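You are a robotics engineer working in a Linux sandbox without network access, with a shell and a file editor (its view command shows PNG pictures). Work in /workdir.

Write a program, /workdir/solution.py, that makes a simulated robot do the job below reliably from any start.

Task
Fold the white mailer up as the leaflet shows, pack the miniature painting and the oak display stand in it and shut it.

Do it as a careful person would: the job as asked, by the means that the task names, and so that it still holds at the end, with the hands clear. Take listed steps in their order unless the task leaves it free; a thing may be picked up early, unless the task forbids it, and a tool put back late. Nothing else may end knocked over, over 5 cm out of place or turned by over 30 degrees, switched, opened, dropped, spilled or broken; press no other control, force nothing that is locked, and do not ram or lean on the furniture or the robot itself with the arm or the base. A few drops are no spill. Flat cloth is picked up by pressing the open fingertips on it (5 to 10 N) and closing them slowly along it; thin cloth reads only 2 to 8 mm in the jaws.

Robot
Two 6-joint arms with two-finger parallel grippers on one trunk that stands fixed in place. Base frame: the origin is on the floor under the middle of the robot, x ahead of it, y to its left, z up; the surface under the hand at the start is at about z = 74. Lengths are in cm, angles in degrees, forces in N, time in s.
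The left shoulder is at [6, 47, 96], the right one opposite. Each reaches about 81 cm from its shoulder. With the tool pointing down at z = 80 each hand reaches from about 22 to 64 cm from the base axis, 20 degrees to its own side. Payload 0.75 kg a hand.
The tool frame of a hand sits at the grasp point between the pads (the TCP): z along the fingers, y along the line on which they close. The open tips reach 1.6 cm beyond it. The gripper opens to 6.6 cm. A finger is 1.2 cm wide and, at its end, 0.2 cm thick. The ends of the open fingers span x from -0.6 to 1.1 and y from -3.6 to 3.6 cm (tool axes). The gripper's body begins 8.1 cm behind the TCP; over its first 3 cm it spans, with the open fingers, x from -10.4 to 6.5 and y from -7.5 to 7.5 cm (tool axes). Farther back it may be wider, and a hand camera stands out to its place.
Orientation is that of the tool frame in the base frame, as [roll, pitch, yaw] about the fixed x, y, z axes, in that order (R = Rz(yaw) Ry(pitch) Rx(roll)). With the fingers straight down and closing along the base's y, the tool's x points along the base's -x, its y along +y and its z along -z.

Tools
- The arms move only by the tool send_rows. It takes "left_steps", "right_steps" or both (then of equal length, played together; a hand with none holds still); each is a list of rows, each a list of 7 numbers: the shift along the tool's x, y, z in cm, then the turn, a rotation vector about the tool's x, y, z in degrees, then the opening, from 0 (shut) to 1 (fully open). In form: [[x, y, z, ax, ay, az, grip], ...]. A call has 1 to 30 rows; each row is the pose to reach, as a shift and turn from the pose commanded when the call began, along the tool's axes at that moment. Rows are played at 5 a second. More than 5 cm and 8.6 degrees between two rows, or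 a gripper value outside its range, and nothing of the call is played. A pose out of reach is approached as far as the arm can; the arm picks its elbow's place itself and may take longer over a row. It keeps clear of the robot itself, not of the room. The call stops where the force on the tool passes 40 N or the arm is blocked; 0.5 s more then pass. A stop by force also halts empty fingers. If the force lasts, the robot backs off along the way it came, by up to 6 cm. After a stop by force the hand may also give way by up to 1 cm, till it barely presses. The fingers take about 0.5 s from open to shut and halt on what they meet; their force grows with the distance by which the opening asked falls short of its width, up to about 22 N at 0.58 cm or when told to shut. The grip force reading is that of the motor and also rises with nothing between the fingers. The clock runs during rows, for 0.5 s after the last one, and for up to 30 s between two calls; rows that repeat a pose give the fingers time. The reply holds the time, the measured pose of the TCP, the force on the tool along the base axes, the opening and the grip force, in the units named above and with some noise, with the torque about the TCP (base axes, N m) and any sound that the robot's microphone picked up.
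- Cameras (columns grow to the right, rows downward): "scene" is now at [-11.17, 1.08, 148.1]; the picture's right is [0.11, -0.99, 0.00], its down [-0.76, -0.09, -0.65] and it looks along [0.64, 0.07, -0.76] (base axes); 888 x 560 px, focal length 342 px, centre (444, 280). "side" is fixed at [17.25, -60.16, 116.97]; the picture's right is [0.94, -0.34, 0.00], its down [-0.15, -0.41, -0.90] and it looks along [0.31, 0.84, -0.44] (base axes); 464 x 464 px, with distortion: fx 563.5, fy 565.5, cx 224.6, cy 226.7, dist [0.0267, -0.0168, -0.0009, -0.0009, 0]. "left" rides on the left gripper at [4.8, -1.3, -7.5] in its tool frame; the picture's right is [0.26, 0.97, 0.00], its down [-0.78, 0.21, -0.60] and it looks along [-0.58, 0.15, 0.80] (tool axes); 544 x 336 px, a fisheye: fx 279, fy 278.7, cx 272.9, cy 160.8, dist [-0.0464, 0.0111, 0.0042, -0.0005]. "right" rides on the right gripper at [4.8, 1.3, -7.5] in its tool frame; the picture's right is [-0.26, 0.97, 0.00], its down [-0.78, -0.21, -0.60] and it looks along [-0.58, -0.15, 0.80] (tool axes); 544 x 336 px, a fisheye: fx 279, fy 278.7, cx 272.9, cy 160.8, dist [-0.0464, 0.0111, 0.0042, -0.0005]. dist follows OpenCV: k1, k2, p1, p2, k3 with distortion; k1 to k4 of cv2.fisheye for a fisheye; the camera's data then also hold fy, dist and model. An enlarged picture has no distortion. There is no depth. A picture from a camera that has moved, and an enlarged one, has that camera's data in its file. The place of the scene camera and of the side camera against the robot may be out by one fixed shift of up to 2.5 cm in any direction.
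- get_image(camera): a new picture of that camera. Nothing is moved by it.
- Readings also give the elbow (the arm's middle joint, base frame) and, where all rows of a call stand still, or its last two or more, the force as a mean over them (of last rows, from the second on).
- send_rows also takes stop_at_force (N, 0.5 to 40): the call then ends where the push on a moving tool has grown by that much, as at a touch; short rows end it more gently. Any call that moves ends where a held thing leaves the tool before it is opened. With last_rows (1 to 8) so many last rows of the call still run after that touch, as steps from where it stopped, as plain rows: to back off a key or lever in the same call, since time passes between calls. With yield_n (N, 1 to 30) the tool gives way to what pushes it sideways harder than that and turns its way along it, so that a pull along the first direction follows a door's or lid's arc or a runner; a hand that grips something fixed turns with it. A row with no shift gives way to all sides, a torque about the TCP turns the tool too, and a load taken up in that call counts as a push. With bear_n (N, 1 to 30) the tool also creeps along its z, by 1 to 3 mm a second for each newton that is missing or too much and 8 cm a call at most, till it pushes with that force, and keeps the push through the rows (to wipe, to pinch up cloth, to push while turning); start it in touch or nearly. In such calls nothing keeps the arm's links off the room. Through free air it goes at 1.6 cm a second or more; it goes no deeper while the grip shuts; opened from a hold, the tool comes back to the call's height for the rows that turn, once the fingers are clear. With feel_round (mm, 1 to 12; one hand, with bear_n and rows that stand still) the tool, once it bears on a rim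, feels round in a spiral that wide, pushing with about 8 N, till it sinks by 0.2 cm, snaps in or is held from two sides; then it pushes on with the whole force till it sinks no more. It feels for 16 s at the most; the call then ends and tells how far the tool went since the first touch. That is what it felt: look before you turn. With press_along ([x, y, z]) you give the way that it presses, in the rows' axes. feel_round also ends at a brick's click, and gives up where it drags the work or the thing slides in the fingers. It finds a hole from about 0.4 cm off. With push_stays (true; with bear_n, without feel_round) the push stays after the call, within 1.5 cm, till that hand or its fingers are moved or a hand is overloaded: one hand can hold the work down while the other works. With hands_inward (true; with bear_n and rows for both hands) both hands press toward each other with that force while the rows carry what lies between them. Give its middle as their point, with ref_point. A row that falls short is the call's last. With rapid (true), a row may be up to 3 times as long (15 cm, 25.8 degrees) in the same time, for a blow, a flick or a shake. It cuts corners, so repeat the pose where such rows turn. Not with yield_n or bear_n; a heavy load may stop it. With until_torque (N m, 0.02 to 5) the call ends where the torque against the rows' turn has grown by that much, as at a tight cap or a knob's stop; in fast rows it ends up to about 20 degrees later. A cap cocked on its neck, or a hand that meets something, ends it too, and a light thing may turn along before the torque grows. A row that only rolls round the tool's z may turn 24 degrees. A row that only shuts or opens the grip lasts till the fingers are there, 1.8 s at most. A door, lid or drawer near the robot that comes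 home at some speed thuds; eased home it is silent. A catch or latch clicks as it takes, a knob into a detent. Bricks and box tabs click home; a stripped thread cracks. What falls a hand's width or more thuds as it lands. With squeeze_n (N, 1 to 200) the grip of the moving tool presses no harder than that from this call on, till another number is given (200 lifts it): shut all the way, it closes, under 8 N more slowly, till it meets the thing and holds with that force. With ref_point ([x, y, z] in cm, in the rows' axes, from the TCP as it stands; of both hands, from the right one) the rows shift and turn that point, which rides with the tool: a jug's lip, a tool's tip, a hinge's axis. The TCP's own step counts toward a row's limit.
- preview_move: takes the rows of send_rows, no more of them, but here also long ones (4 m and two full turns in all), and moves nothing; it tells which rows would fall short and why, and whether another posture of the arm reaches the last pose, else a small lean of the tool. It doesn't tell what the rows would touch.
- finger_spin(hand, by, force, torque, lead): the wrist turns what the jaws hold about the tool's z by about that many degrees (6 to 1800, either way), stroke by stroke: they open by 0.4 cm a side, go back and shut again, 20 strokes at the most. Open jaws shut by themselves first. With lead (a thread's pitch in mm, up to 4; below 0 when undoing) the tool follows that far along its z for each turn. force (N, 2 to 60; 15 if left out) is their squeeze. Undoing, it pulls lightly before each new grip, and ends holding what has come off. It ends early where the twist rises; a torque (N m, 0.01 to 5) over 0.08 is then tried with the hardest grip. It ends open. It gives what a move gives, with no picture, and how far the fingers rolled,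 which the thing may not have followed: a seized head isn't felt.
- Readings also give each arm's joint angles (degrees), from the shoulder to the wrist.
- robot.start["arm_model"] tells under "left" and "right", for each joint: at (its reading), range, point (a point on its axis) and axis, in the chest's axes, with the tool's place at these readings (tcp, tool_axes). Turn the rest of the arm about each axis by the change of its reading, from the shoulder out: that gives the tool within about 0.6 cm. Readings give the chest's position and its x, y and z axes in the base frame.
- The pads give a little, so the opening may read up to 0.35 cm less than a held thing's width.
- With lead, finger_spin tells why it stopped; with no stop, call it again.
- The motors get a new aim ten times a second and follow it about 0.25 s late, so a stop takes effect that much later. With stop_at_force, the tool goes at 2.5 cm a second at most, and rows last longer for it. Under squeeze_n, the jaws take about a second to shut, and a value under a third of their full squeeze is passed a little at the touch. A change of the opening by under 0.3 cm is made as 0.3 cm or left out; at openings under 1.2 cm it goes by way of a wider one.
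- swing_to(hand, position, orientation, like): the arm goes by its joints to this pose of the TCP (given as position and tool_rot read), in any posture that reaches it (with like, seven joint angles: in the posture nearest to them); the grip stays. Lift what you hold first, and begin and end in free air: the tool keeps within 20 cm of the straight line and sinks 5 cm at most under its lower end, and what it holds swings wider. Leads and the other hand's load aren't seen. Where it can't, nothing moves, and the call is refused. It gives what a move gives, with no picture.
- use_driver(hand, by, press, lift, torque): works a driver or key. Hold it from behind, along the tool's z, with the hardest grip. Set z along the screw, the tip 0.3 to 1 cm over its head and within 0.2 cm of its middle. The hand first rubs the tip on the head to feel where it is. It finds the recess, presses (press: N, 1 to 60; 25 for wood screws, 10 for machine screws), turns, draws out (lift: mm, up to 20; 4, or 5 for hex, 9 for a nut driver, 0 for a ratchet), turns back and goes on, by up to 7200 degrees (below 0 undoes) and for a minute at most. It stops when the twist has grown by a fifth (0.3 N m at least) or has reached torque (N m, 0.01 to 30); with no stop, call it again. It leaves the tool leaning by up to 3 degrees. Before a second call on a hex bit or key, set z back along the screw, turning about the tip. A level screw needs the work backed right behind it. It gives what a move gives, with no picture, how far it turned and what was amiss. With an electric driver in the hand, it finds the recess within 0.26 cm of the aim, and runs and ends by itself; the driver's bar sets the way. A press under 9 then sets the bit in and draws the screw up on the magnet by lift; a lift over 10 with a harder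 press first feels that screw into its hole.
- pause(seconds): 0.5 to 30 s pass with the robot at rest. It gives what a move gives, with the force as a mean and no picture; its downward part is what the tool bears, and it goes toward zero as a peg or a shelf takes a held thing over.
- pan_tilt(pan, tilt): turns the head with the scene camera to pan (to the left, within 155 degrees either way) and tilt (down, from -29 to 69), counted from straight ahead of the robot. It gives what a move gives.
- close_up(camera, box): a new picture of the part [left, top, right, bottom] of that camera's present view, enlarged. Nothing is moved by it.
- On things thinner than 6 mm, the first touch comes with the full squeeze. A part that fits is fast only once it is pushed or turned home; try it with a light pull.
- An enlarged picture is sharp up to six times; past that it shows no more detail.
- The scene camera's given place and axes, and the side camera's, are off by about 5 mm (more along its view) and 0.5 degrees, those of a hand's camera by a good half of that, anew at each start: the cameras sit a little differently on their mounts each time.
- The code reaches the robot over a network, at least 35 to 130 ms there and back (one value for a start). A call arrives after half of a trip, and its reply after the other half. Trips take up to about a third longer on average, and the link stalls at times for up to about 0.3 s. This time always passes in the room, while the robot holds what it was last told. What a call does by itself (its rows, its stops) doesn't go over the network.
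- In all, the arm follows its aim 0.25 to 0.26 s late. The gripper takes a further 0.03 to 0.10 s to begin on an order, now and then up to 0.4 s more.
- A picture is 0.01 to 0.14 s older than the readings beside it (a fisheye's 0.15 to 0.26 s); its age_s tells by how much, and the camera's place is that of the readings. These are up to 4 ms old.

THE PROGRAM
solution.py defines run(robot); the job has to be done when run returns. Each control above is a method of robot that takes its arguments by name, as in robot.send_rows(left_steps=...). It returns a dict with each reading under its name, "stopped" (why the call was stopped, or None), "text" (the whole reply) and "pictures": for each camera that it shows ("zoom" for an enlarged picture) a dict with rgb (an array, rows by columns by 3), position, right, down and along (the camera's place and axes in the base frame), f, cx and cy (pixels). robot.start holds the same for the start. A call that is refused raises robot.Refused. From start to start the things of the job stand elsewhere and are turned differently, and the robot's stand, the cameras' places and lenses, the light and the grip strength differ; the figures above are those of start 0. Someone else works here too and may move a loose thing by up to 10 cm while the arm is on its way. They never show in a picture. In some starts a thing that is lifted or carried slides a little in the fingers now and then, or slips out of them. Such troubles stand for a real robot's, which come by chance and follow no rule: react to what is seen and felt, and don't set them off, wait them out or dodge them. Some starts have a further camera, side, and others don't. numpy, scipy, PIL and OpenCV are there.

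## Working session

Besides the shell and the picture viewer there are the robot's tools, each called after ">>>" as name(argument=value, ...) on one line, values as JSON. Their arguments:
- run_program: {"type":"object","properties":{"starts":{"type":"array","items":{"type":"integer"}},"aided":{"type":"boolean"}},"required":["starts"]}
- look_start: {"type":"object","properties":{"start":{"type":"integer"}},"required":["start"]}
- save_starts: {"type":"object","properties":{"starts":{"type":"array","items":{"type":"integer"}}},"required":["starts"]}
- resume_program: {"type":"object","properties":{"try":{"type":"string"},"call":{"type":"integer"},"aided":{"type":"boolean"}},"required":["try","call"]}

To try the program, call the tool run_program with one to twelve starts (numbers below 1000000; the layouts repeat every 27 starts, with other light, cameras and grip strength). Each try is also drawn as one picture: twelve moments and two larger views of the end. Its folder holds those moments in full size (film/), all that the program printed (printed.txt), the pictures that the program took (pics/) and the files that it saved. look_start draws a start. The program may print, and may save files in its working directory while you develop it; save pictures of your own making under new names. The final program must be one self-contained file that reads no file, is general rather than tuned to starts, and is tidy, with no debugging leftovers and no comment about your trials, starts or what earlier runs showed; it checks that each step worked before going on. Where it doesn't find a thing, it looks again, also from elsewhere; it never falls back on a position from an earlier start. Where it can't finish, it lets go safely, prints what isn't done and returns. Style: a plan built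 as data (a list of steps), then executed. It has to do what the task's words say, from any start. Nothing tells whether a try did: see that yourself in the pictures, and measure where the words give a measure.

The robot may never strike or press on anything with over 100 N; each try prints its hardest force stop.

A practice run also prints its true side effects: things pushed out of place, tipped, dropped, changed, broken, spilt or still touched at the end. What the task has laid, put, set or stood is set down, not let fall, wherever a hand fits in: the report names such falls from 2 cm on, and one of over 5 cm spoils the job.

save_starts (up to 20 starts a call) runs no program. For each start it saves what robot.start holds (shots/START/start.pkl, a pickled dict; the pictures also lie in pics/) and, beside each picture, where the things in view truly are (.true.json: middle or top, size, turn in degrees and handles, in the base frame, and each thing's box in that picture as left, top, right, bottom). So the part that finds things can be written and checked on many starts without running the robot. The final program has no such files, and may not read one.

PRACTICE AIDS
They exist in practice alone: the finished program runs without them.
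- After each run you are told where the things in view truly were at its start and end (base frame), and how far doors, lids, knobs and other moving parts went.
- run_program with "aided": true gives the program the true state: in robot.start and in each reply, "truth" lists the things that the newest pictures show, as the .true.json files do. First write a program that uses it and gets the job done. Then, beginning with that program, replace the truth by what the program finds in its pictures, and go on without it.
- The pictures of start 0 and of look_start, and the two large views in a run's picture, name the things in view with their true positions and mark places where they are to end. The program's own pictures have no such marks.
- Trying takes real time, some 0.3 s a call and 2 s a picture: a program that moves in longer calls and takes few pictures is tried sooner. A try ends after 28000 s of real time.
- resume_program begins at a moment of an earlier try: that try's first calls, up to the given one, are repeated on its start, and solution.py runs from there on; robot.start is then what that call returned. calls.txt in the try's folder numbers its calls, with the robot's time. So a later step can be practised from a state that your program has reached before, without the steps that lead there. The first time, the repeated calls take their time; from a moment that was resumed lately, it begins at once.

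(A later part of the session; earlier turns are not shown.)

```bash
cd /workdir && cat dev/core.py
```

```text
"""Folds the white mailer as its leaflet shows, packs the painting and the stand, and shuts the lid.

Card springs back, so each crease is bent past its goal and held there for a while. The mailer is tracked as a model of hinged
panels whose edges are laid on the pictures; the same fits tell the errors of the cameras and of the arms' joints.
The mailer's frame has its origin on the table under the middle of its floor, X to the right and Y toward the lid.
"""
import re
import warnings
from dataclasses import dataclass, field, replace
from functools import cached_property
from itertools import product
from typing import Callable

import cv2
import numpy as np
from scipy.spatial.transform import Rotation as Rot

warnings.filterwarnings('ignore', message='Gimbal lock')
HANDS = ('left', 'right')
SIDE = {'left': -1, 'right': 1}
OTHER = {'left': 'right', 'right': 'left'}
TABLE = 74.0
X, Y, UP = np.eye(3)
PLACE = ('x', 'y', 'yaw')
CAMERA = ('cam x', 'cam y', 'cam z', 'cam rx', 'cam ry', 'cam rz')


class Failed(Exception):
    """A move or a look that did not work out."""


# ---------------------------------------------------------------- geometry
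def sind(a):
    return np.sin(np.radians(a))


def cosd(a):
    return np.cos(np.radians(a))


def unit(v):
    return np.array(v, float)/np.linalg.norm(v)


def rot(axis, deg):
    c, s = cosd(deg), sind(deg)
    return np.array({'x': [[1, 0, 0], [0, c, -s], [0, s, c]], 'y': [[c, 0, s], [0, 1, 0], [-s, 0, c]], 'z': [[c, -s, 0], [s, c, 0], [0, 0, 1]]}[axis])


def rotvec(R):
    return np.degrees(Rot.from_matrix(R).as_rotvec())


def turn(v):
    return Rot.from_rotvec(np.radians(v)).as_matrix()


def blend(A, B, f):
    return A@turn(f*rotvec(A.T@B))


def frame(z, x):
    """Tool axes with the fingers along z and the tool's x as near to x as can be."""
    z = unit(z)
    x = unit(np.array(x, float)-z*(np.array(x, float)@z))
    return np.column_stack([x, np.cross(z, x), z])


def pose(s, outward, backward, spin):
    """Tool axes, in the mailer's frame, for a hand that leans to side s and to the lid; spin turns the tool's x from that side to the lid."""
    z = unit([-s*np.tan(np.radians(outward)), -np.tan(np.radians(backward)), -1])
    return turn(np.degrees(np.arccos(-z[2]))*unit(np.cross(-UP, z)+1e-9))@frame(-UP, [s*cosd(spin), sind(spin), 0])


# ---------------------------------------------------------------- the arms
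SHOULDER = {'left': np.array([6., 47, 96]), 'right': np.array([6., -47, 96])}
UPPER, FORE, HAND, CRANK = 30.594, 30.0, 19.97, 11.31
LOW, HIGH = np.array([-175, -104, 13, -174, -104, -174.]), np.array([175, 69.7, 177, 174, 125, 174.])
LAG = np.array([0.17, 1.0, 0.45, 0.2, 0.27, 0.25])            # degrees that friction holds each joint back
SAG = np.array([0, 0.025, 0.015, 0.09, 0.07, 0])              # degrees per cm of the hand's lever
STIFF = np.array([250, 300, 780, 100, 400, 30.])              # N cm per degree
TIP = np.array([0.33, 0, 1.62])                               # between the fingers' ends, in the tool frame
BLOCK = np.array([4.47, 0, -9.12])                            # from there to the edge of the hand camera's block
OPEN = 6.6
BODY = np.array([*product((-3.2, 3.2), (-7.5, 7.5), (-7.2, -10.2)), *product((-10.4, 6.5), (-2.5, 2.5), (-9.4, -14)),
                 *product((-3, 3), (-3, 3), (-23,))])         # corners of the hand, in the tool frame
FURNITURE = np.array([[(-99, -99, 0), (17, 99, 83.3)], [(-99, -99, 0), (99, -36, 91)], [(-99, 61, 0), (99, 99, 200)],
                      [(63, -10, 0), (99, 32, 100)], [(-99, -99, 0), (99, 99, TABLE)]])     # own plate, counter, wall, leaflet, table


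def ik(hand, p, R, near=None):
    """Joint angles for a pose of the TCP, or None."""
    s, w = SIDE[hand], p-HAND*R[:, 2]-SHOULDER[hand]
    d = np.linalg.norm(w)
    if d >= UPPER+FORE:
        return None
    swivel, tilt = np.degrees([np.arctan2(w[1], w[0]), np.arctan2(np.hypot(w[0], w[1]), w[2])])
    a, b = (np.degrees(np.arccos((u*u+d*d-v*v)/(2*u*d))) for u, v in ((UPPER, FORE), (FORE, UPPER)))
    M = (rot('z', swivel)@rot('y', tilt+b)).T@R
    wrist = np.degrees([s*np.arctan2(M[1, 2], M[0, 2]), np.arccos(np.clip(M[2, 2], -1, 1)), s*np.arctan2(M[2, 1], -M[2, 0])])
    q = np.array([s*swivel, tilt-a-CRANK, a+b+CRANK, *wrist])
    if near is None:
        return q
    return min(((v-near+180) % 360-180+near for v in (q, flip(q))), key=lambda v: np.abs(v-near).sum())


def flip(q):
    """The same pose with the wrist bent the other way."""
    return (q*[1, 1, 1, 1, -1, 1]+[180, 180, 180, 0, 180, 0]) % 360-180


def within(q):
    return q is not None and bool(np.all(q >= LOW) and np.all(q <= HIGH))


def chain(hand, q):
    """The TCP, the tool's axes, and a point and the axis of every joint."""
    s, shoulder = SIDE[hand], SHOULDER[hand]
    base = rot('z', s*q[0])
    fore = base@rot('y', q[1]+q[2])
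    rolled = fore@rot('z', s*q[3])
    R = rolled@rot('y', q[4])@rot('z', s*q[5])
    elbow = shoulder+UPPER*(base@rot('y', q[1]+CRANK))[:, 2]
    wrist = elbow+FORE*fore[:, 2]
    return (wrist+HAND*R[:, 2], R, np.array([shoulder, shoulder, elbow, wrist, wrist, wrist]),
            np.array([s*UP, base[:, 1], base[:, 1], s*fore[:, 2], rolled[:, 1], s*R[:, 2]]))


@dataclass
class Aim:
    """Where a hand is to be: at is the end of the finger on the tool's side (-1 or 1; 0 for between the two)."""
    at: np.ndarray
    R: np.ndarray
    gap: float = OPEN
    side: int = 0
    push: np.ndarray = field(default_factory=lambda: np.zeros(3))     # the force that it is to bear with
    bite: float = 0.                                                  # how much narrower than gap the jaws are told to go

    def tip(self, side=0):
        return self.at+self.R[:, 1]*(side-self.side)*self.gap/2

    def shifted(self, by, **changes):
        return replace(self, at=self.at+by, **changes)

    def eased(self, **changes):
        return replace(self, push=np.zeros(3), **changes)

    def outline(self):
        """Points on the edges of the finger that is meant, or of both."""
        b = np.arange(0, 5.8, 0.15)
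        return np.concatenate([np.column_stack([x, s*y, -b])@self.R.T+self.tip(s) for s in ([self.side] if self.side else [-1, 1])
                               for x in (-0.52-0.32*b, 0.52+0.19*b) for y in (0.08*b, 0.1+0.45*b)])

    def toward(self, goal, f):
        at, gap, push, bite = (a+f*(b-a) for a, b in ((self.tip(goal.side), goal.at), (self.gap, goal.gap), (self.push, goal.push), (self.bite, goal.bite)))
        return Aim(at, blend(self.R, goal.R, f), gap, goal.side, push, bite)


class Arm:
    """One arm's readings, and what is known of their errors."""

    def __init__(self, rig, name):
        self.rig, self.name = rig, name
        self.offset = np.zeros(6)                                     # from the read to the true joint angles
        self.trail = np.array([-LAG, LAG])                            # what a joint trails by, going up and going down
        self.command, self.aim = (*self.read(), self.gap/OPEN), self.now()

    def reading(self, what):
        return np.array(self.rig.last[f'{self.name}_{what}'], float)

    def read(self):
        return self.reading('position'), Rot.from_euler('xyz', self.reading('tool_rot'), degrees=True).as_matrix()

    @property
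    def gap(self):
        return float(self.reading('finger_gap'))

    @property
    def squeeze(self):
        return float(self.reading('gripper_force'))

    def joints(self):
        raw = np.delete(self.reading('joint angles'), 2)
        q = ik(self.name, *self.read(), raw)
        return raw if q is None or np.abs(q-raw).max() > 1.5 else q

    def now(self):
        p, R = chain(self.name, self.joints()+self.offset)[:2]
        return Aim(p+R@TIP, R, self.gap)

    def miss(self, aim):
        return aim.at-self.now().tip(aim.side)

    def solve(self, aim, near=None):
        q = ik(self.name, aim.tip()-aim.R@TIP, aim.R, near)
        return None if q is None else q-self.offset

    def reach(self, aim, near=None):
        q = self.solve(aim, near)
        if not within(q):
            raise Failed(f'the {self.name} hand cannot reach {aim.at.round(1)}')
        return q

    def cramp(self, *aims):
        """0 for an easy path; more the nearer it comes to the end of a joint's range or to the furniture."""
        q, worst = None, 0
        for aim in aims:
            q = self.solve(aim, q)
            if not within(q):
                return np.inf
            body = (aim.tip()+(BODY-TIP)@aim.R.T)[:, None]
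            clear = np.maximum(FURNITURE[:, 0]-body, body-FURNITURE[:, 1]).max(2).min(0)
            room = np.array([*np.minimum(q-LOW, HIGH-q)/15, (q[2]-CRANK)/50, q[4]/25, *clear/3.5])
            worst = max(worst, np.sum(np.clip(1-room, 0, None)**2))
        return worst

    def row(self, aim, q, way):
        """The pose and grip to command so that the soft joints, going this way, end up at q."""
        _, R, points, axes = chain(self.name, q)
        weight, load = (np.sum(np.cross(at-points, force)*axes, 1) for at, force in ((points[3]+9*R[:, 2]-R[:, 0], -UP), (aim.at, aim.push)))
        trail = SAG*weight+self.trail[0]*(1+way)/2+self.trail[1]*(1-way)/2
        return (*chain(self.name, np.clip(q-trail+load/STIFF, LOW, HIGH))[:2], np.clip((aim.gap-aim.bite)/OPEN, 0, 1))

    def rows(self, aims):
        """The rows for some aims, the joint angles at the last, and the way that each joint goes there."""
        q, rows = self.joints(), []
        for aim in aims:
            last, q = q, self.reach(aim, q)
            way = np.clip((q-last)/0.1, -1, 1)
            rows.append(self.row(aim, q, way))
        return rows, q, way


class Rig:
    """Moves the two arms."""

    def __init__(self, robot):
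        self.robot, self.last, self.clicks, self.order = robot, robot.start, 0, list(HANDS)
        self.arms = {name: Arm(self, name) for name in HANDS}

    def call(self, control, **arguments):
        try:
            reply = getattr(self.robot, control)(**arguments)
        except self.robot.Refused as refusal:
            raise Failed(f'{control} was refused: {refusal}') from None
        if 'left_position' in reply:
            self.last = reply
            self.clicks += reply['text'].count('click')
        return reply

    def wait(self, seconds):
        end = self.last['time']+seconds
        while self.call('pause', seconds=max(end-self.last['time'], 0.5))['stopped'] and self.last['time'] < end:
            self.anchor()

    def swing_joints(self, arm, p, R, like):
        self.call('swing_to', hand=arm.name, position=p.tolist(), orientation=Rot.from_matrix(R).as_euler('xyz', degrees=True).tolist(),
                  like=np.insert(like, 2, 0).tolist())
        arm.command = p, R, arm.command[2]

    def swing(self, hand, aim, flipped=False):
        """Goes to an aim joint by joint; flipped bends the wrist the other way."""
        arm = self.arms[hand]
        q = arm.reach(aim)
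        if flipped:
            q = arm.reach(aim, flip(q))
        self.swing_joints(arm, *arm.row(aim, q, 0)[:2], q)
        arm.aim = arm.aim.eased(at=aim.tip(), R=aim.R, side=0)
        if self.last['stopped']:
            self.halt(self.last['stopped'])

    def anchor(self):
        """A stop, or a high force, puts the measured pose in place of the commanded one: this commands it anew."""
        for _ in range(3):
            stopped = False
            for arm in self.arms.values():
                try:
                    self.swing_joints(arm, *arm.command[:2], arm.joints())
                    stopped = stopped or self.last['stopped']
                except Failed:
                    arm.command = (*arm.read(), arm.command[2])
            if not stopped:
                return
        for arm in self.arms.values():
            arm.command = (*arm.read(), arm.command[2])

    def halt(self, why):
        for arm in self.arms.values():
            arm.aim = replace(arm.now(), bite=arm.aim.bite)
            arm.command = arm.row(arm.aim, arm.joints(), 0)
        self.anchor()
        raise Failed(why)

    def send(self, rows, **options):
        """Plays each arm's rows, with further ones between any that lie too far apart."""
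        done = {arm: [arm.command] for arm in rows}
        while next(iter(rows.values())):
            if any(np.linalg.norm(r[0][0]-done[arm][-1][0]) > 4.8 or np.linalg.norm(rotvec(done[arm][-1][1].T@r[0][1])) > 8.3
                   for arm, r in rows.items()):
                for arm, r in rows.items():
                    p, R, _ = done[arm][-1]
                    r.insert(0, ((p+r[0][0])/2, blend(R, r[0][1], 0.5), r[0][2]))
            else:
                for arm, r in rows.items():
                    done[arm].append(r.pop(0))
        first, end = 1, len(next(iter(done.values())))
        while first < end:
            last, steps = min(first+30, end), {}
            for arm, r in done.items():
                p0, R0, _ = arm.command
                steps[arm.name+'_steps'] = [[*((p-p0)@R0).tolist(), *rotvec(R0.T@R).tolist(), float(grip)] for p, R, grip in r[first:last]]
            stopped = self.call('send_rows', **steps, **options)['stopped']
            slack = re.search(r'row (\d+).*held thing left', stopped or '')      # card that eases between the fingers counts as such
            if slack:
                last = min(first+int(slack[1]), last)
            elif stopped or 'out of reach' in self.last['text']:
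                self.halt(stopped or 'a pose is out of reach')
            for arm, r in done.items():
                arm.command = r[last-1]
            if slack or any(np.linalg.norm(arm.reading('contact_force')) > 38 for arm in self.arms.values()):
                self.anchor()
            first = last

    def move(self, ways, step=2., spin=5., hold=0, free=False, **options):
        """Takes each hand named in ways through its aims, in step with the other. A free move also shows how the joints trail."""
        self.order.sort(key=lambda hand: hand in ways)
        ways = {self.arms[hand]: way if isinstance(way, list) else [way] for hand, way in ways.items()}
        aims = {arm: [arm.aim] for arm in ways}
        for i in range(max(map(len, ways.values()))):
            legs = {arm: (aims[arm][-1], way[min(i, len(way)-1)]) for arm, way in ways.items()}
            n = int(np.ceil(max(max(np.linalg.norm(b.at-a.tip(b.side))/step, np.linalg.norm(rotvec(a.R.T@b.R))/spin,
                                    np.linalg.norm(b.push-a.push)/10, abs(b.side*(b.gap-a.gap))/0.6, 0.1) for a, b in legs.values())))
            for arm, (a, b) in legs.items():
                aims[arm] += [a.toward(b, (k+1)/n) for k in range(n)]
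        plans, before = {arm: arm.rows(aims[arm][1:]) for arm in ways}, {arm: arm.joints() for arm in ways}
        self.send({arm: rows+rows[-1:]*hold for arm, (rows, _, _) in plans.items()}, **options)
        for arm, (_, q, way) in plans.items():
            arm.aim = aims[arm][-1]
            for j in np.nonzero(free & (np.abs(way) == 1) & (np.abs(arm.joints()-before[arm]) > 0.3))[0]:
                arm.trail[int(way[j] < 0), j] += 0.4*np.clip(arm.joints()[j]-q[j], -0.5, 0.5)

    def travel(self, ways, **options):
        """A move through free air, on which the wrist rolls the way that its range allows."""
        paths = {hand: [] for hand in ways}
        for hand, way in ways.items():
            arm = self.arms[hand]
            start, q = arm.aim, arm.joints()
            for goal in way if isinstance(way, list) else [way]:
                end = arm.reach(goal)
                paths[hand] += [replace(start.toward(goal, f), R=chain(hand, q+f*(end-q)+arm.offset)[1]) for f in (0.25, 0.5, 0.75)]+[goal]
                start, q = goal, end
        self.move(paths, step=4., spin=7.5, free=True, **options)

    def track(self, hand, aims):
        """Goes from aim to aim, and takes the miss at each into account for the next."""
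        miss = np.zeros(3)
        for aim in aims:
            self.move({hand: aim.shifted(miss)}, step=0.6)
            miss += np.clip(0.7*self.arms[hand].miss(aim), -0.3, 0.3)

    def grip(self, hand, aim, squeeze):
        """Closes the jaws, and waits till they stand still."""
        self.move({hand: aim}, squeeze_n=squeeze, hold=3)
        for _ in range(5):
            gap = self.arms[hand].gap
            self.wait(0.5)
            if gap-self.arms[hand].gap < 0.1:
                break

    def firm(self, hand):
        """Pushes on till the hand is where it was aimed."""
        arm = self.arms[hand]
        goal, way = arm.aim, unit(arm.aim.push)
        for _ in range(3):
            if arm.miss(goal)@way > 0.1:
                self.move({hand: arm.aim.shifted(min(arm.miss(goal)@way, 0.6)*way)})
```

```bash
cd /workdir; cat dev/dbg.py
```

```text
# ---- debugging aids (never in the final file)
import pickle, builtins, sys, traceback
say = builtins.print
def log(*a):
    with open('log.txt', 'a') as f: say(*a, file=f)
def print(*a): say(*a); log('#', *a)
np.set_printoptions(precision=2, suppress=True, linewidth=200)
def vec(v, n=2): return ','.join(f'{c:.{n}f}' for c in v)
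def abbr(name): return ''.join({'left': 'L', 'right': 'R', 'front': 'f', 'back': 'b', 'ear': 'E', 'outer': 'out', 'inner': 'in', 'wing': 'W'}.get(w, w) for w in name.split())
TRUE, SHOWN, ITEMS = {}, {}, {}
def absorb(reply):
    for t in reply.get('truth', []):
        if t['name'] == 'white mailer': TRUE.update(x=t['centre'][0], y=t['centre'][1], yaw=t['yaw'], tilt=t['tilt'])
        elif 'now' in t: TRUE[t['name'][13:].replace('wall top', 'top').replace(' wall', '').replace('lid wing', 'wing').replace(' flap', '')] = t['now']
        elif t['name'] in ('miniature painting', 'oak display stand'): ITEMS[t['name']] = t
def brief():
    out = []
    if 'x' in TRUE:
        b = np.array([TRUE['x'], TRUE['y'], TRUE['yaw']/5, TRUE['tilt']/3])
        if np.abs(b-SHOWN.get('box', 99)).max() > 0.19: SHOWN['box'] = b; out.append(f"box {TRUE['x']},{TRUE['y']},{TRUE['yaw']:.0f}"+(f" tilt{TRUE['tilt']}" if TRUE['tilt'] else ''))
    out += [f'{abbr(k)}={v:.0f}' for k, v in sorted(TRUE.items()) if k in PANELS and abs(v-SHOWN.get(k, 0)) > 1.5 and not SHOWN.update({k: v})]
    for k, t in ITEMS.items():
        b = np.array([*t['centre'], t['yaw']/10, t['tilt']/10])
        if np.abs(b-SHOWN.get(k, 999)).max() > 0.15: SHOWN[k] = b; out.append(f"{k.split()[-1]} {vec(t['centre'], 1)},{t['yaw']:.0f}"+(f" tilt{t['tilt']}" if t['tilt'] else ''))
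    return ' '.join(out)
def wrap(cls, name):
    def deco(f):
        old = getattr(cls, name); setattr(cls, name, lambda self, *a, **k: f(old, self, *a, **k))
    return deco
def caller():
    f = sys._getframe(2); names = []
    while f and len(names) < 2:
        if f.f_code.co_name not in ('<lambda>', '_', 'travel', 'move', '<dictcomp>', 'run', 'carry_out'): names.append(f.f_code.co_name+(f':{f.f_lineno-f.f_code.co_firstlineno}' if not names else ''))
        f = f.f_back
    return '<'.join(names[:1])
@wrap(Rig, 'call')
def _(old, self, control, **k):
    r = old(self, control, **k); absorb(r)
    notes = [l[:170] for l in r.get('text', '').split('\n') if 'heard' in l or 'stopped in' in l or 'out of reach' in l or 'left the tool' in l]
    if notes or r.get('stopped'): log('  !', control, notes or r['stopped'][:170])
    if r.get('pictures') and control in ('get_image', 'close_up'): self.shots = getattr(self, 'shots', 0)+1
    return r
def hands(job, names):
    out = []
    for h in names:
        a = job.arms[h]; n = a.now(); B, o = (job.axes, job.origin) if job.state else (np.eye(3), np.zeros(3))
        out.append(f"{h[0]} {vec((n.tip(a.aim.side)-o)@B)}{f' o{n.tip(-a.aim.side)[2]-o[2]:.2f}' if a.aim.side else ''} m{vec(a.miss(a.aim)@B, 1)} gap{a.gap} g{a.squeeze:.0f} F{vec(a.reading('contact_force')@B, 0)}")
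    return ' | '.join(out)
@wrap(Rig, 'move')
def _(old, self, ways, **k):
    who = caller()
    try: old(self, ways, **k)
    finally: log(f"{self.last['time']:.0f}", who, hands(self, ways), brief())
@wrap(Rig, 'wait')
def _(old, self, seconds):
    old(self, seconds)
    if seconds > 1: log('  wait', brief())
LAST = {}
@wrap(Shape, 'snap')
def _(old, self, *a):
    LAST['fit'] = f = old(self, *a); LAST['best'] = max(f.hits, LAST.get('best', 0))
    if f.hits == LAST['best']: LAST['top'] = (f.hits, f.share, [f.state.get(k, 0) for k in CAMERA])
    return f
@wrap(Eyes, 'look')
def _(old, self, camera, creases={}, *a):
    LAST['best'] = 0; ok = old(self, camera, creases, *a); hits, share, err = LAST['top']
    log(f"  look#{self.shots} {camera} {'ok' if ok else 'NO'} {hits} {share:.2f} err {vec(err)} at {vec([self.state[k] for k in PLACE])}"
        + (f" off {vec([self.state[k]-TRUE[k] for k in PLACE], 1)}" if 'x' in TRUE else ''),
        *(f"{abbr(k)}={self.state.get(k, 0):.0f}/{TRUE.get(k, np.nan):.0f}" for k in creases))
    return ok
@wrap(Eyes, 'picture')
def _(old, self, camera, *a):
    p = old(self, camera, *a)
    SHOTS[self.shots] = dict(camera=camera, state=dict(self.state), true=dict(TRUE), items=dict(ITEMS), job=snapshot(self), last={k: v for k, v in self.last.items() if k not in ('pictures', 'text', 'truth')})
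    return p
@wrap(Eyes, 'touched')
def _(old, self, hand, height):
    a = self.arms[hand]; z = a.now().tip(a.aim.side)[2]; old(self, hand, height); log(f'  touched {hand} {z-TABLE:.2f} -> {a.now().tip(a.aim.side)[2]-TABLE:.2f}')
@wrap(Job, 'slide')
def _(old, self, thing):
    v = old(self, thing); log(f'  slide#{self.shots} {v:.2f}'); return v
@wrap(Eyes, 'find_mount')
def _(old, self, hand):
    old(self, hand); log('  mount', hand, LAST['fit'].hits, self.mounts[hand][:3])
@wrap(Eyes, 'spot')
def _(old, self, thing, camera, near=None):
    st = old(self, thing, camera, near); t = ITEMS.get(thing.name)
    log(f'  spot#{self.shots} {thing.name.split()[-1]} {camera}', st and f"{vec([st[k] for k in PLACE])} {LAST['fit'].hits} {LAST['fit'].share:.2f}", t and f"true {vec(t['centre'], 1)},{t['yaw']:.0f}")
    return st
SHOTS, CKPT = {}, {}
def snapshot(job):
    return pickle.dumps(({k: v for k, v in job.__dict__.items() if k not in ('robot', 'last', 'arms', 'scene', 'load')},
                         job.scene and {k: v for k, v in job.scene.items() if k != 'rgb'},
                         {h: {k: (v.__dict__ if k == 'aim' else v) for k, v in a.__dict__.items() if k != 'rig'} for h, a in job.arms.items()}))
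def restore(job, raw):
    own, scene, arms = pickle.loads(raw); job.__dict__.update(own); job.scene = scene and {**scene, 'rgb': np.zeros((560, 888, 3))}
    for h, d in arms.items(): job.arms[h].__dict__.update({**d, 'aim': Aim(**d['aim'])})
def run(robot):
    job = Job(robot); first = 0; absorb(robot.start)
    if robot.start['time'] > 0.05:
        t = min(SAVED, key=lambda k: abs(k-robot.start['time'])); first, raw = SAVED[t]; restore(job, raw); job.shots = 0
        CKPT.update({k: v for k, v in SAVED.items() if k <= t}); log('resumed', t, robot.start['time'])
    try:
        for i, step in list(enumerate(PLAN))[first:globals().get('UNTIL')]:
            job.wait(0.5); CKPT[round(job.last['time'], 1)] = (i, snapshot(job)); pickle.dump(CKPT, open('ckpt.pkl', 'wb')); log('==', i, step.what, f"t={job.last['time']:.0f}")
            if not carry_out(job, step):
                print('Not done:', i, step.what); break
        else:
            print('All done.'); job.wait(0.5); CKPT[round(job.last['time'], 1)] = (i+1, snapshot(job))
        if job.state: job.picture('scene', None, 20)
    except Exception:
        print(traceback.format_exc()[-900:])
    finally:
        pickle.dump(SHOTS, open('shots.pkl', 'wb')); pickle.dump(CKPT, open('ckpt.pkl', 'wb'))
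        log('end', ' '.join(f'{abbr(k)}={v:.0f}' for k, v in TRUE.items()))
```

```bash
cd /workdir && for k in 1 13; do echo "--- $k"; awk '/^== 6/{f=1} /^== 7/{f=0} f' runs/065_start$k/log.txt | cut -c1-150 | grep -v -E 'withdraw|aside|land:' ; done; cat runs/065_start*/printed.txt | sort | uniq -c | sort -rn | cut -c1-150
```

```text
--- 1
== 6 raise the front wall t=236
241 straddle:12 l 6.08,-5.28,7.07 o7.08 m-0.1,-0.0,-0.1 gap6.6 g0 F-21,-1,1 
242 straddle:13 l 5.97,-5.31,2.89 o2.88 m0.0,0.0,0.1 gap6.6 g0 F4,0,5 
  look#33 left ok 104 0.87 err 0.07,0.15,0.06,0.09,0.18,0.28 at 33.23,8.22,-66.87 off -0.3,-0.3,-0.9 f=-1/0
  touched left 0.27 -> 0.29
246 straddle:16 l 5.85,-5.26,0.15 o0.49 m0.2,-0.0,0.2 gap6.6 g0 F11,2,9 
247 straddle:18 l 5.77,-5.36,0.52 o-0.12 m0.2,0.1,0.2 gap6.57 g0 F-18,1,20 box 33.5,8.5,-67
248 straddle:24 l 5.81,-5.33,0.13 o-0.11 m0.2,0.0,0.2 gap6.6 g0 F1,-1,26 
249 straddle:27 l 5.79,-5.37,0.14 o-0.03 m0.2,0.1,0.2 gap6.06 g9 F16,0,14 
253 straddle:33 l 5.78,-5.86,0.26 o3.64 m0.2,0.6,0.0 gap4.38 g0 F-17,-9,15 f=12
258 straddle:37 l 5.94,-5.45,0.13 o-0.06 m0.1,0.1,0.2 gap6.57 g0 F5,0,9 box 33.7,8.5,-67
259 rise:2 l 6.05,-5.32,9.69 o9.47 m-0.0,0.0,0.3 gap6.57 g0 F-1,0,-9 
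  look#34 scene ok 378 0.97 err 0.02,-0.00,-0.02,0.04,-0.01,0.06 at 33.48,8.31,-67.01 off -0.2,-0.2,-0.0 f=12/12
# Try 1 to raise the front wall: the front is at 12 degrees
  look#35 scene ok 371 0.96 err 0.03,-0.00,-0.02,0.03,0.00,0.08 at 33.47,8.31,-67.03 off -0.2,-0.2,-0.0 f=12/12
270 straddle:12 l 6.14,-5.34,7.09 o7.08 m-0.1,0.0,-0.1 gap6.57 g0 F-21,-0,0 
271 straddle:13 l 5.88,-5.35,2.92 o2.92 m0.1,0.1,0.1 gap6.57 g0 F5,1,4 
  look#36 left ok 105 0.88 err 0.04,0.07,0.03,0.01,0.11,0.29 at 33.47,8.23,-67.32 off -0.2,-0.3,-0.3 f=12/12
  touched left 0.41 -> 0.37
275 straddle:16 l 5.90,-5.37,0.09 o0.43 m0.1,0.1,0.2 gap6.57 g0 F14,1,12 
276 straddle:18 l 5.84,-5.43,0.42 o-0.20 m0.2,0.1,0.3 gap6.54 g0 F-16,2,21 
277 straddle:24 l 5.85,-5.37,0.09 o-0.17 m0.2,0.1,0.2 gap6.57 g0 F-3,-2,27 
278 straddle:27 l 5.85,-5.36,0.08 o-0.11 m0.2,0.1,0.2 gap5.82 g9 F-10,-1,19 
283 straddle:33 l 5.87,-5.62,0.23 o4.37 m0.1,0.3,0.1 gap5.37 g8 F-15,-7,17 f=65
287 straddle:37 l 5.89,-5.36,0.11 o-0.08 m0.1,0.1,0.2 gap6.54 g0 F8,1,12 f=31
288 straddle:24 l 5.97,-5.41,0.21 o-0.02 m0.0,0.1,0.1 gap6.57 g0 F-20,-0,3 
289 straddle:27 l 5.91,-5.38,0.11 o-0.07 m0.1,0.1,0.2 gap4.89 g4 F-5,-1,9 
294 straddle:33 l 5.91,-5.45,0.73 o3.61 m0.1,0.1,-0.4 gap3.75 g6 F-11,-3,11 f=90
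298 straddle:37 l 5.91,-5.27,0.10 o-0.12 m0.1,-0.0,0.2 gap6.6 g0 F3,1,7 box 33.9,8.5,-66 f=45
299 straddle:24 l 5.89,-5.30,0.11 o-0.15 m0.1,-0.0,0.2 gap6.6 g0 F-14,1,-0 
300 straddle:27 l 5.87,-5.49,0.10 o-0.05 m0.1,0.2,0.2 gap4.5 g1 F-9,1,12 box 33.7,8.4,-67
301 straddle:31 l 5.97,-5.79,0.08 o-0.03 m0.0,0.5,0.2 gap2.97 g1 F3,-1,8 box 33.5,8.3,-67 f=54
303 straddle:31 l 5.89,-5.89,0.08 o0.03 m0.1,0.6,0.2 gap1.5 g2 F-11,-4,10 f=70
305 straddle:31 l 5.92,-5.93,0.08 o0.07 m0.1,0.6,0.2 gap0.24 g11 F-11,-3,9 box 33.3,8.2,-67 f=86
308 straddle:33 l 6.01,-5.47,0.25 o0.47 m-0.0,0.2,0.1 gap0.45 g11 F-18,-7,11 box 33.7,8.3,-66 tilt1 f=110
  wait box 33.8,8.3,-67 f=114
328 straddle:37 l 5.97,-5.12,0.10 o-0.11 m0.0,-0.2,0.2 gap6.6 g0 F4,2,8 box 33.9,8.4,-66 f=67
329 rise:2 l 6.03,-5.25,9.56 o9.34 m-0.0,-0.1,0.4 gap6.6 g0 F-1,0,-8 box 33.9,8.4,-67
  look#37 scene ok 346 0.89 err 0.00,-0.00,-0.01,0.05,-0.01,0.03 at 33.70,8.26,-66.60 off -0.2,-0.1,0.4 f=67/67
--- 13
== 6 raise the front wall t=244
249 straddle:12 l 6.20,-5.22,6.92 o6.90 m-0.2,-0.1,0.1 gap6.6 g0 F-22,-0,1 
250 straddle:13 l 6.23,-5.24,3.11 o3.09 m-0.2,-0.1,-0.1 gap6.6 g0 F5,-0,6 
  look#33 left ok 103 0.81 err 0.46,0.13,0.01,0.08,0.19,0.29 at 32.93,8.19,-68.14 off -0.9,-0.3,-0.1 f=-1/0
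  touched left 0.64 -> 0.51
254 straddle:16 l 5.96,-5.26,0.17 o0.52 m0.0,-0.0,0.1 gap6.57 g0 F21,1,13 
255 straddle:18 l 5.87,-5.37,0.52 o-0.10 m0.1,0.1,0.2 gap6.54 g0 F-1,1,18 box 33.8,8.6,-69
256 straddle:24 l 5.88,-5.28,0.17 o-0.06 m0.1,-0.0,0.1 gap6.6 g0 F-16,-1,26 
258 straddle:27 l 5.86,-5.31,0.17 o0.02 m0.1,0.0,0.1 gap6.27 g8 F2,-0,12 
262 straddle:33 l 5.83,-5.93,0.29 o3.46 m0.2,0.6,0.0 gap4.11 g0 F-15,-8,11 f=14
266 straddle:37 l 5.94,-5.51,0.19 o-0.01 m0.1,0.2,0.1 gap6.6 g0 F6,1,7 box 34.0,8.5,-69
268 rise:2 l 5.84,-5.45,9.50 o9.29 m0.2,0.1,0.5 gap6.6 g0 F-3,0,-9 
  look#34 scene ok 293 0.74 err 0.01,-0.00,0.00,0.01,-0.02,0.08 at 33.40,8.31,-68.02 off -0.6,-0.2,1.0 f=14/14
# Try 1 to raise the front wall: the front is at 14 degrees
  look#35 scene ok 292 0.74 err 0.01,-0.01,-0.00,0.01,-0.02,0.09 at 33.40,8.30,-68.01 off -0.6,-0.2,1.0 f=14/14
279 straddle:12 l 5.90,-5.36,7.07 o7.08 m0.1,0.1,-0.1 gap6.6 g0 F-22,-1,1 
280 straddle:13 l 6.00,-5.13,2.82 o2.79 m0.0,-0.2,0.2 gap6.6 g0 F5,-1,5 
  look#36 left ok 104 0.83 err 0.35,0.03,0.06,0.02,0.03,0.44 at 33.18,8.26,-68.45 off -0.8,-0.2,0.6 f=13/14
  touched left 0.48 -> 0.41
284 straddle:16 l 5.87,-5.40,0.14 o0.50 m0.1,0.1,0.2 gap6.6 g0 F17,1,11 
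285 straddle:18 l 5.86,-5.49,0.47 o-0.13 m0.1,0.2,0.2 gap6.57 g0 F5,0,22 
286 straddle:24 l 5.79,-5.44,0.10 o-0.11 m0.2,0.1,0.2 gap6.57 g0 F-16,-3,24 
288 straddle:27 l 5.81,-5.47,0.12 o-0.08 m0.2,0.2,0.2 gap5.88 g8 F-16,-3,15 
292 straddle:33 l 5.89,-5.81,0.30 o4.36 m0.1,0.5,-0.0 gap5.25 g8 F-13,-8,17 f=67
297 straddle:37 l 5.99,-5.59,0.13 o-0.11 m0.0,0.3,0.2 gap6.57 g0 F13,-1,9 box 34.2,8.5,-68 f=34
298 straddle:24 l 5.99,-5.57,0.15 o-0.11 m0.0,0.3,0.1 gap6.57 g0 F14,-1,2 
299 straddle:27 l 5.93,-5.87,0.13 o-0.03 m0.1,0.6,0.2 gap4.26 g3 F-11,-2,8 box 34.0,8.4,-69 f=38
  ! send_rows ['stopped in row 2 (left hand): the held thing left the tool; the commanded pose is now the measured one']
  ! send_rows ['stopped in row 16 (left hand): the held thing left the tool; the commanded pose is now the measured one']
309 straddle:33 l 5.83,-5.56,0.37 o3.00 m0.2,0.3,-0.1 gap3.42 g3 F-0,1,5 box 34.1,8.6,-70 f=99
314 straddle:37 l 5.97,-5.41,0.14 o-0.11 m0.0,0.1,0.2 gap6.6 g0 F12,1,6 box 34.3,8.5,-70 f=54
315 rise:2 l 5.95,-5.30,9.72 o9.47 m0.0,-0.0,0.3 gap6.6 g0 F-2,-0,-9 
  look#37 scene ok 294 0.77 err -0.01,-0.02,0.00,0.02,-0.03,0.05 at 33.72,8.29,-68.97 off -0.6,-0.2,1.0 f=53/54
# Try 2 to raise the front wall: the front is at 53 degrees
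  look#38 scene ok 294 0.77 err -0.01,-0.02,0.00,0.02,-0.03,0.06 at 33.71,8.29,-68.98 off -0.6,-0.2,1.0 f=53/54
326 straddle:12 l 5.98,-5.32,7.24 o7.24 m0.0,0.0,-0.2 gap6.6 g0 F-24,-1,1 
327 straddle:13 l 5.89,-5.31,3.01 o2.99 m0.1,0.0,-0.0 gap6.6 g0 F5,0,5 
  look#39 left ok 82 0.69 err 0.38,0.06,0.07,-0.06,0.06,0.10 at 33.43,8.25,-69.15 off -0.9,-0.2,0.9 f=54/54
  touched left 0.37 -> 0.34
331 straddle:16 l 5.87,-5.33,0.12 o0.47 m0.1,0.0,0.2 gap6.6 g0 F7,1,15 
333 straddle:18 l 5.88,-5.38,0.46 o-0.15 m0.1,0.1,0.2 gap6.57 g0 F2,1,22 
334 straddle:24 l 5.95,-5.35,0.14 o-0.09 m0.1,0.1,0.2 gap6.6 g0 F-24,-1,17 box 34.3,8.4,-69
336 straddle:27 l 6.00,-5.58,0.11 o0.00 m-0.0,0.3,0.2 gap3.09 g1 F-7,-0,9 box 34.2,8.3,-70 f=56
338 straddle:31 l 5.99,-5.76,0.14 o0.08 m0.0,0.5,0.2 gap1.68 g0 F-23,-3,9 f=69
340 straddle:31 l 6.08,-5.78,0.13 o0.12 m-0.1,0.5,0.2 gap0.36 g2 F-13,-3,9 f=82
341 straddle:31 l 6.09,-5.77,0.13 o0.12 m-0.1,0.5,0.2 gap0.24 g10 F3,-3,8 f=87
344 straddle:33 l 5.99,-5.66,0.16 o0.28 m0.0,0.4,0.1 gap0.3 g12 F-24,-10,11 box 34.4,8.4,-70 f=107
  wait 
364 straddle:37 l 6.14,-5.03,0.11 o-0.14 m-0.1,-0.3,0.2 gap6.6 g0 F20,3,9 box 34.8,8.4,-70 f=63
365 rise:2 l 6.04,-5.12,9.63 o9.41 m-0.0,-0.2,0.4 gap6.6 g0 F-3,1,-8 
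  look#40 scene ok 280 0.74 err 0.00,-0.01,-0.01,0.01,-0.01,0.07 at 34.16,8.19,-69.34 off -0.6,-0.2,0.7 f=65/63
      7 All done.
      2 Try 1 to raise the front wall: the front is at 8 degrees
      2 Try 1 to raise the front wall: the front is at 12 degrees
      1 Try 4 to fold and lock the right side: the right side does not stay up
      1 Try 3 to fold and lock the right side: the right side does not stay up
      1 Try 3 to fold and lock the left side: the mailer is not where it was
      1 Try 2 to raise the front wall: the front is at 53 degrees
      1 Try 2 to fold and lock the right side: the right side does not stay up
      1 Try 2 to fold and lock the left side: the mailer is not where it was
      1 Try 1 to raise the front wall: the front is at 16 degrees
      1 Try 1 to raise the front wall: the front is at 14 degrees
      1 Try 1 to raise the front wall: the front is at 11 degrees
      1 Try 1 to fold and lock the right side: the right side does not stay up
      1 Try 1 to fold and lock the left side: stopped in row 2 (left hand): the force on the tool passed its limit at 40 N (the readings are from afte
      1 Not done: 14 fold and lock the right side
```

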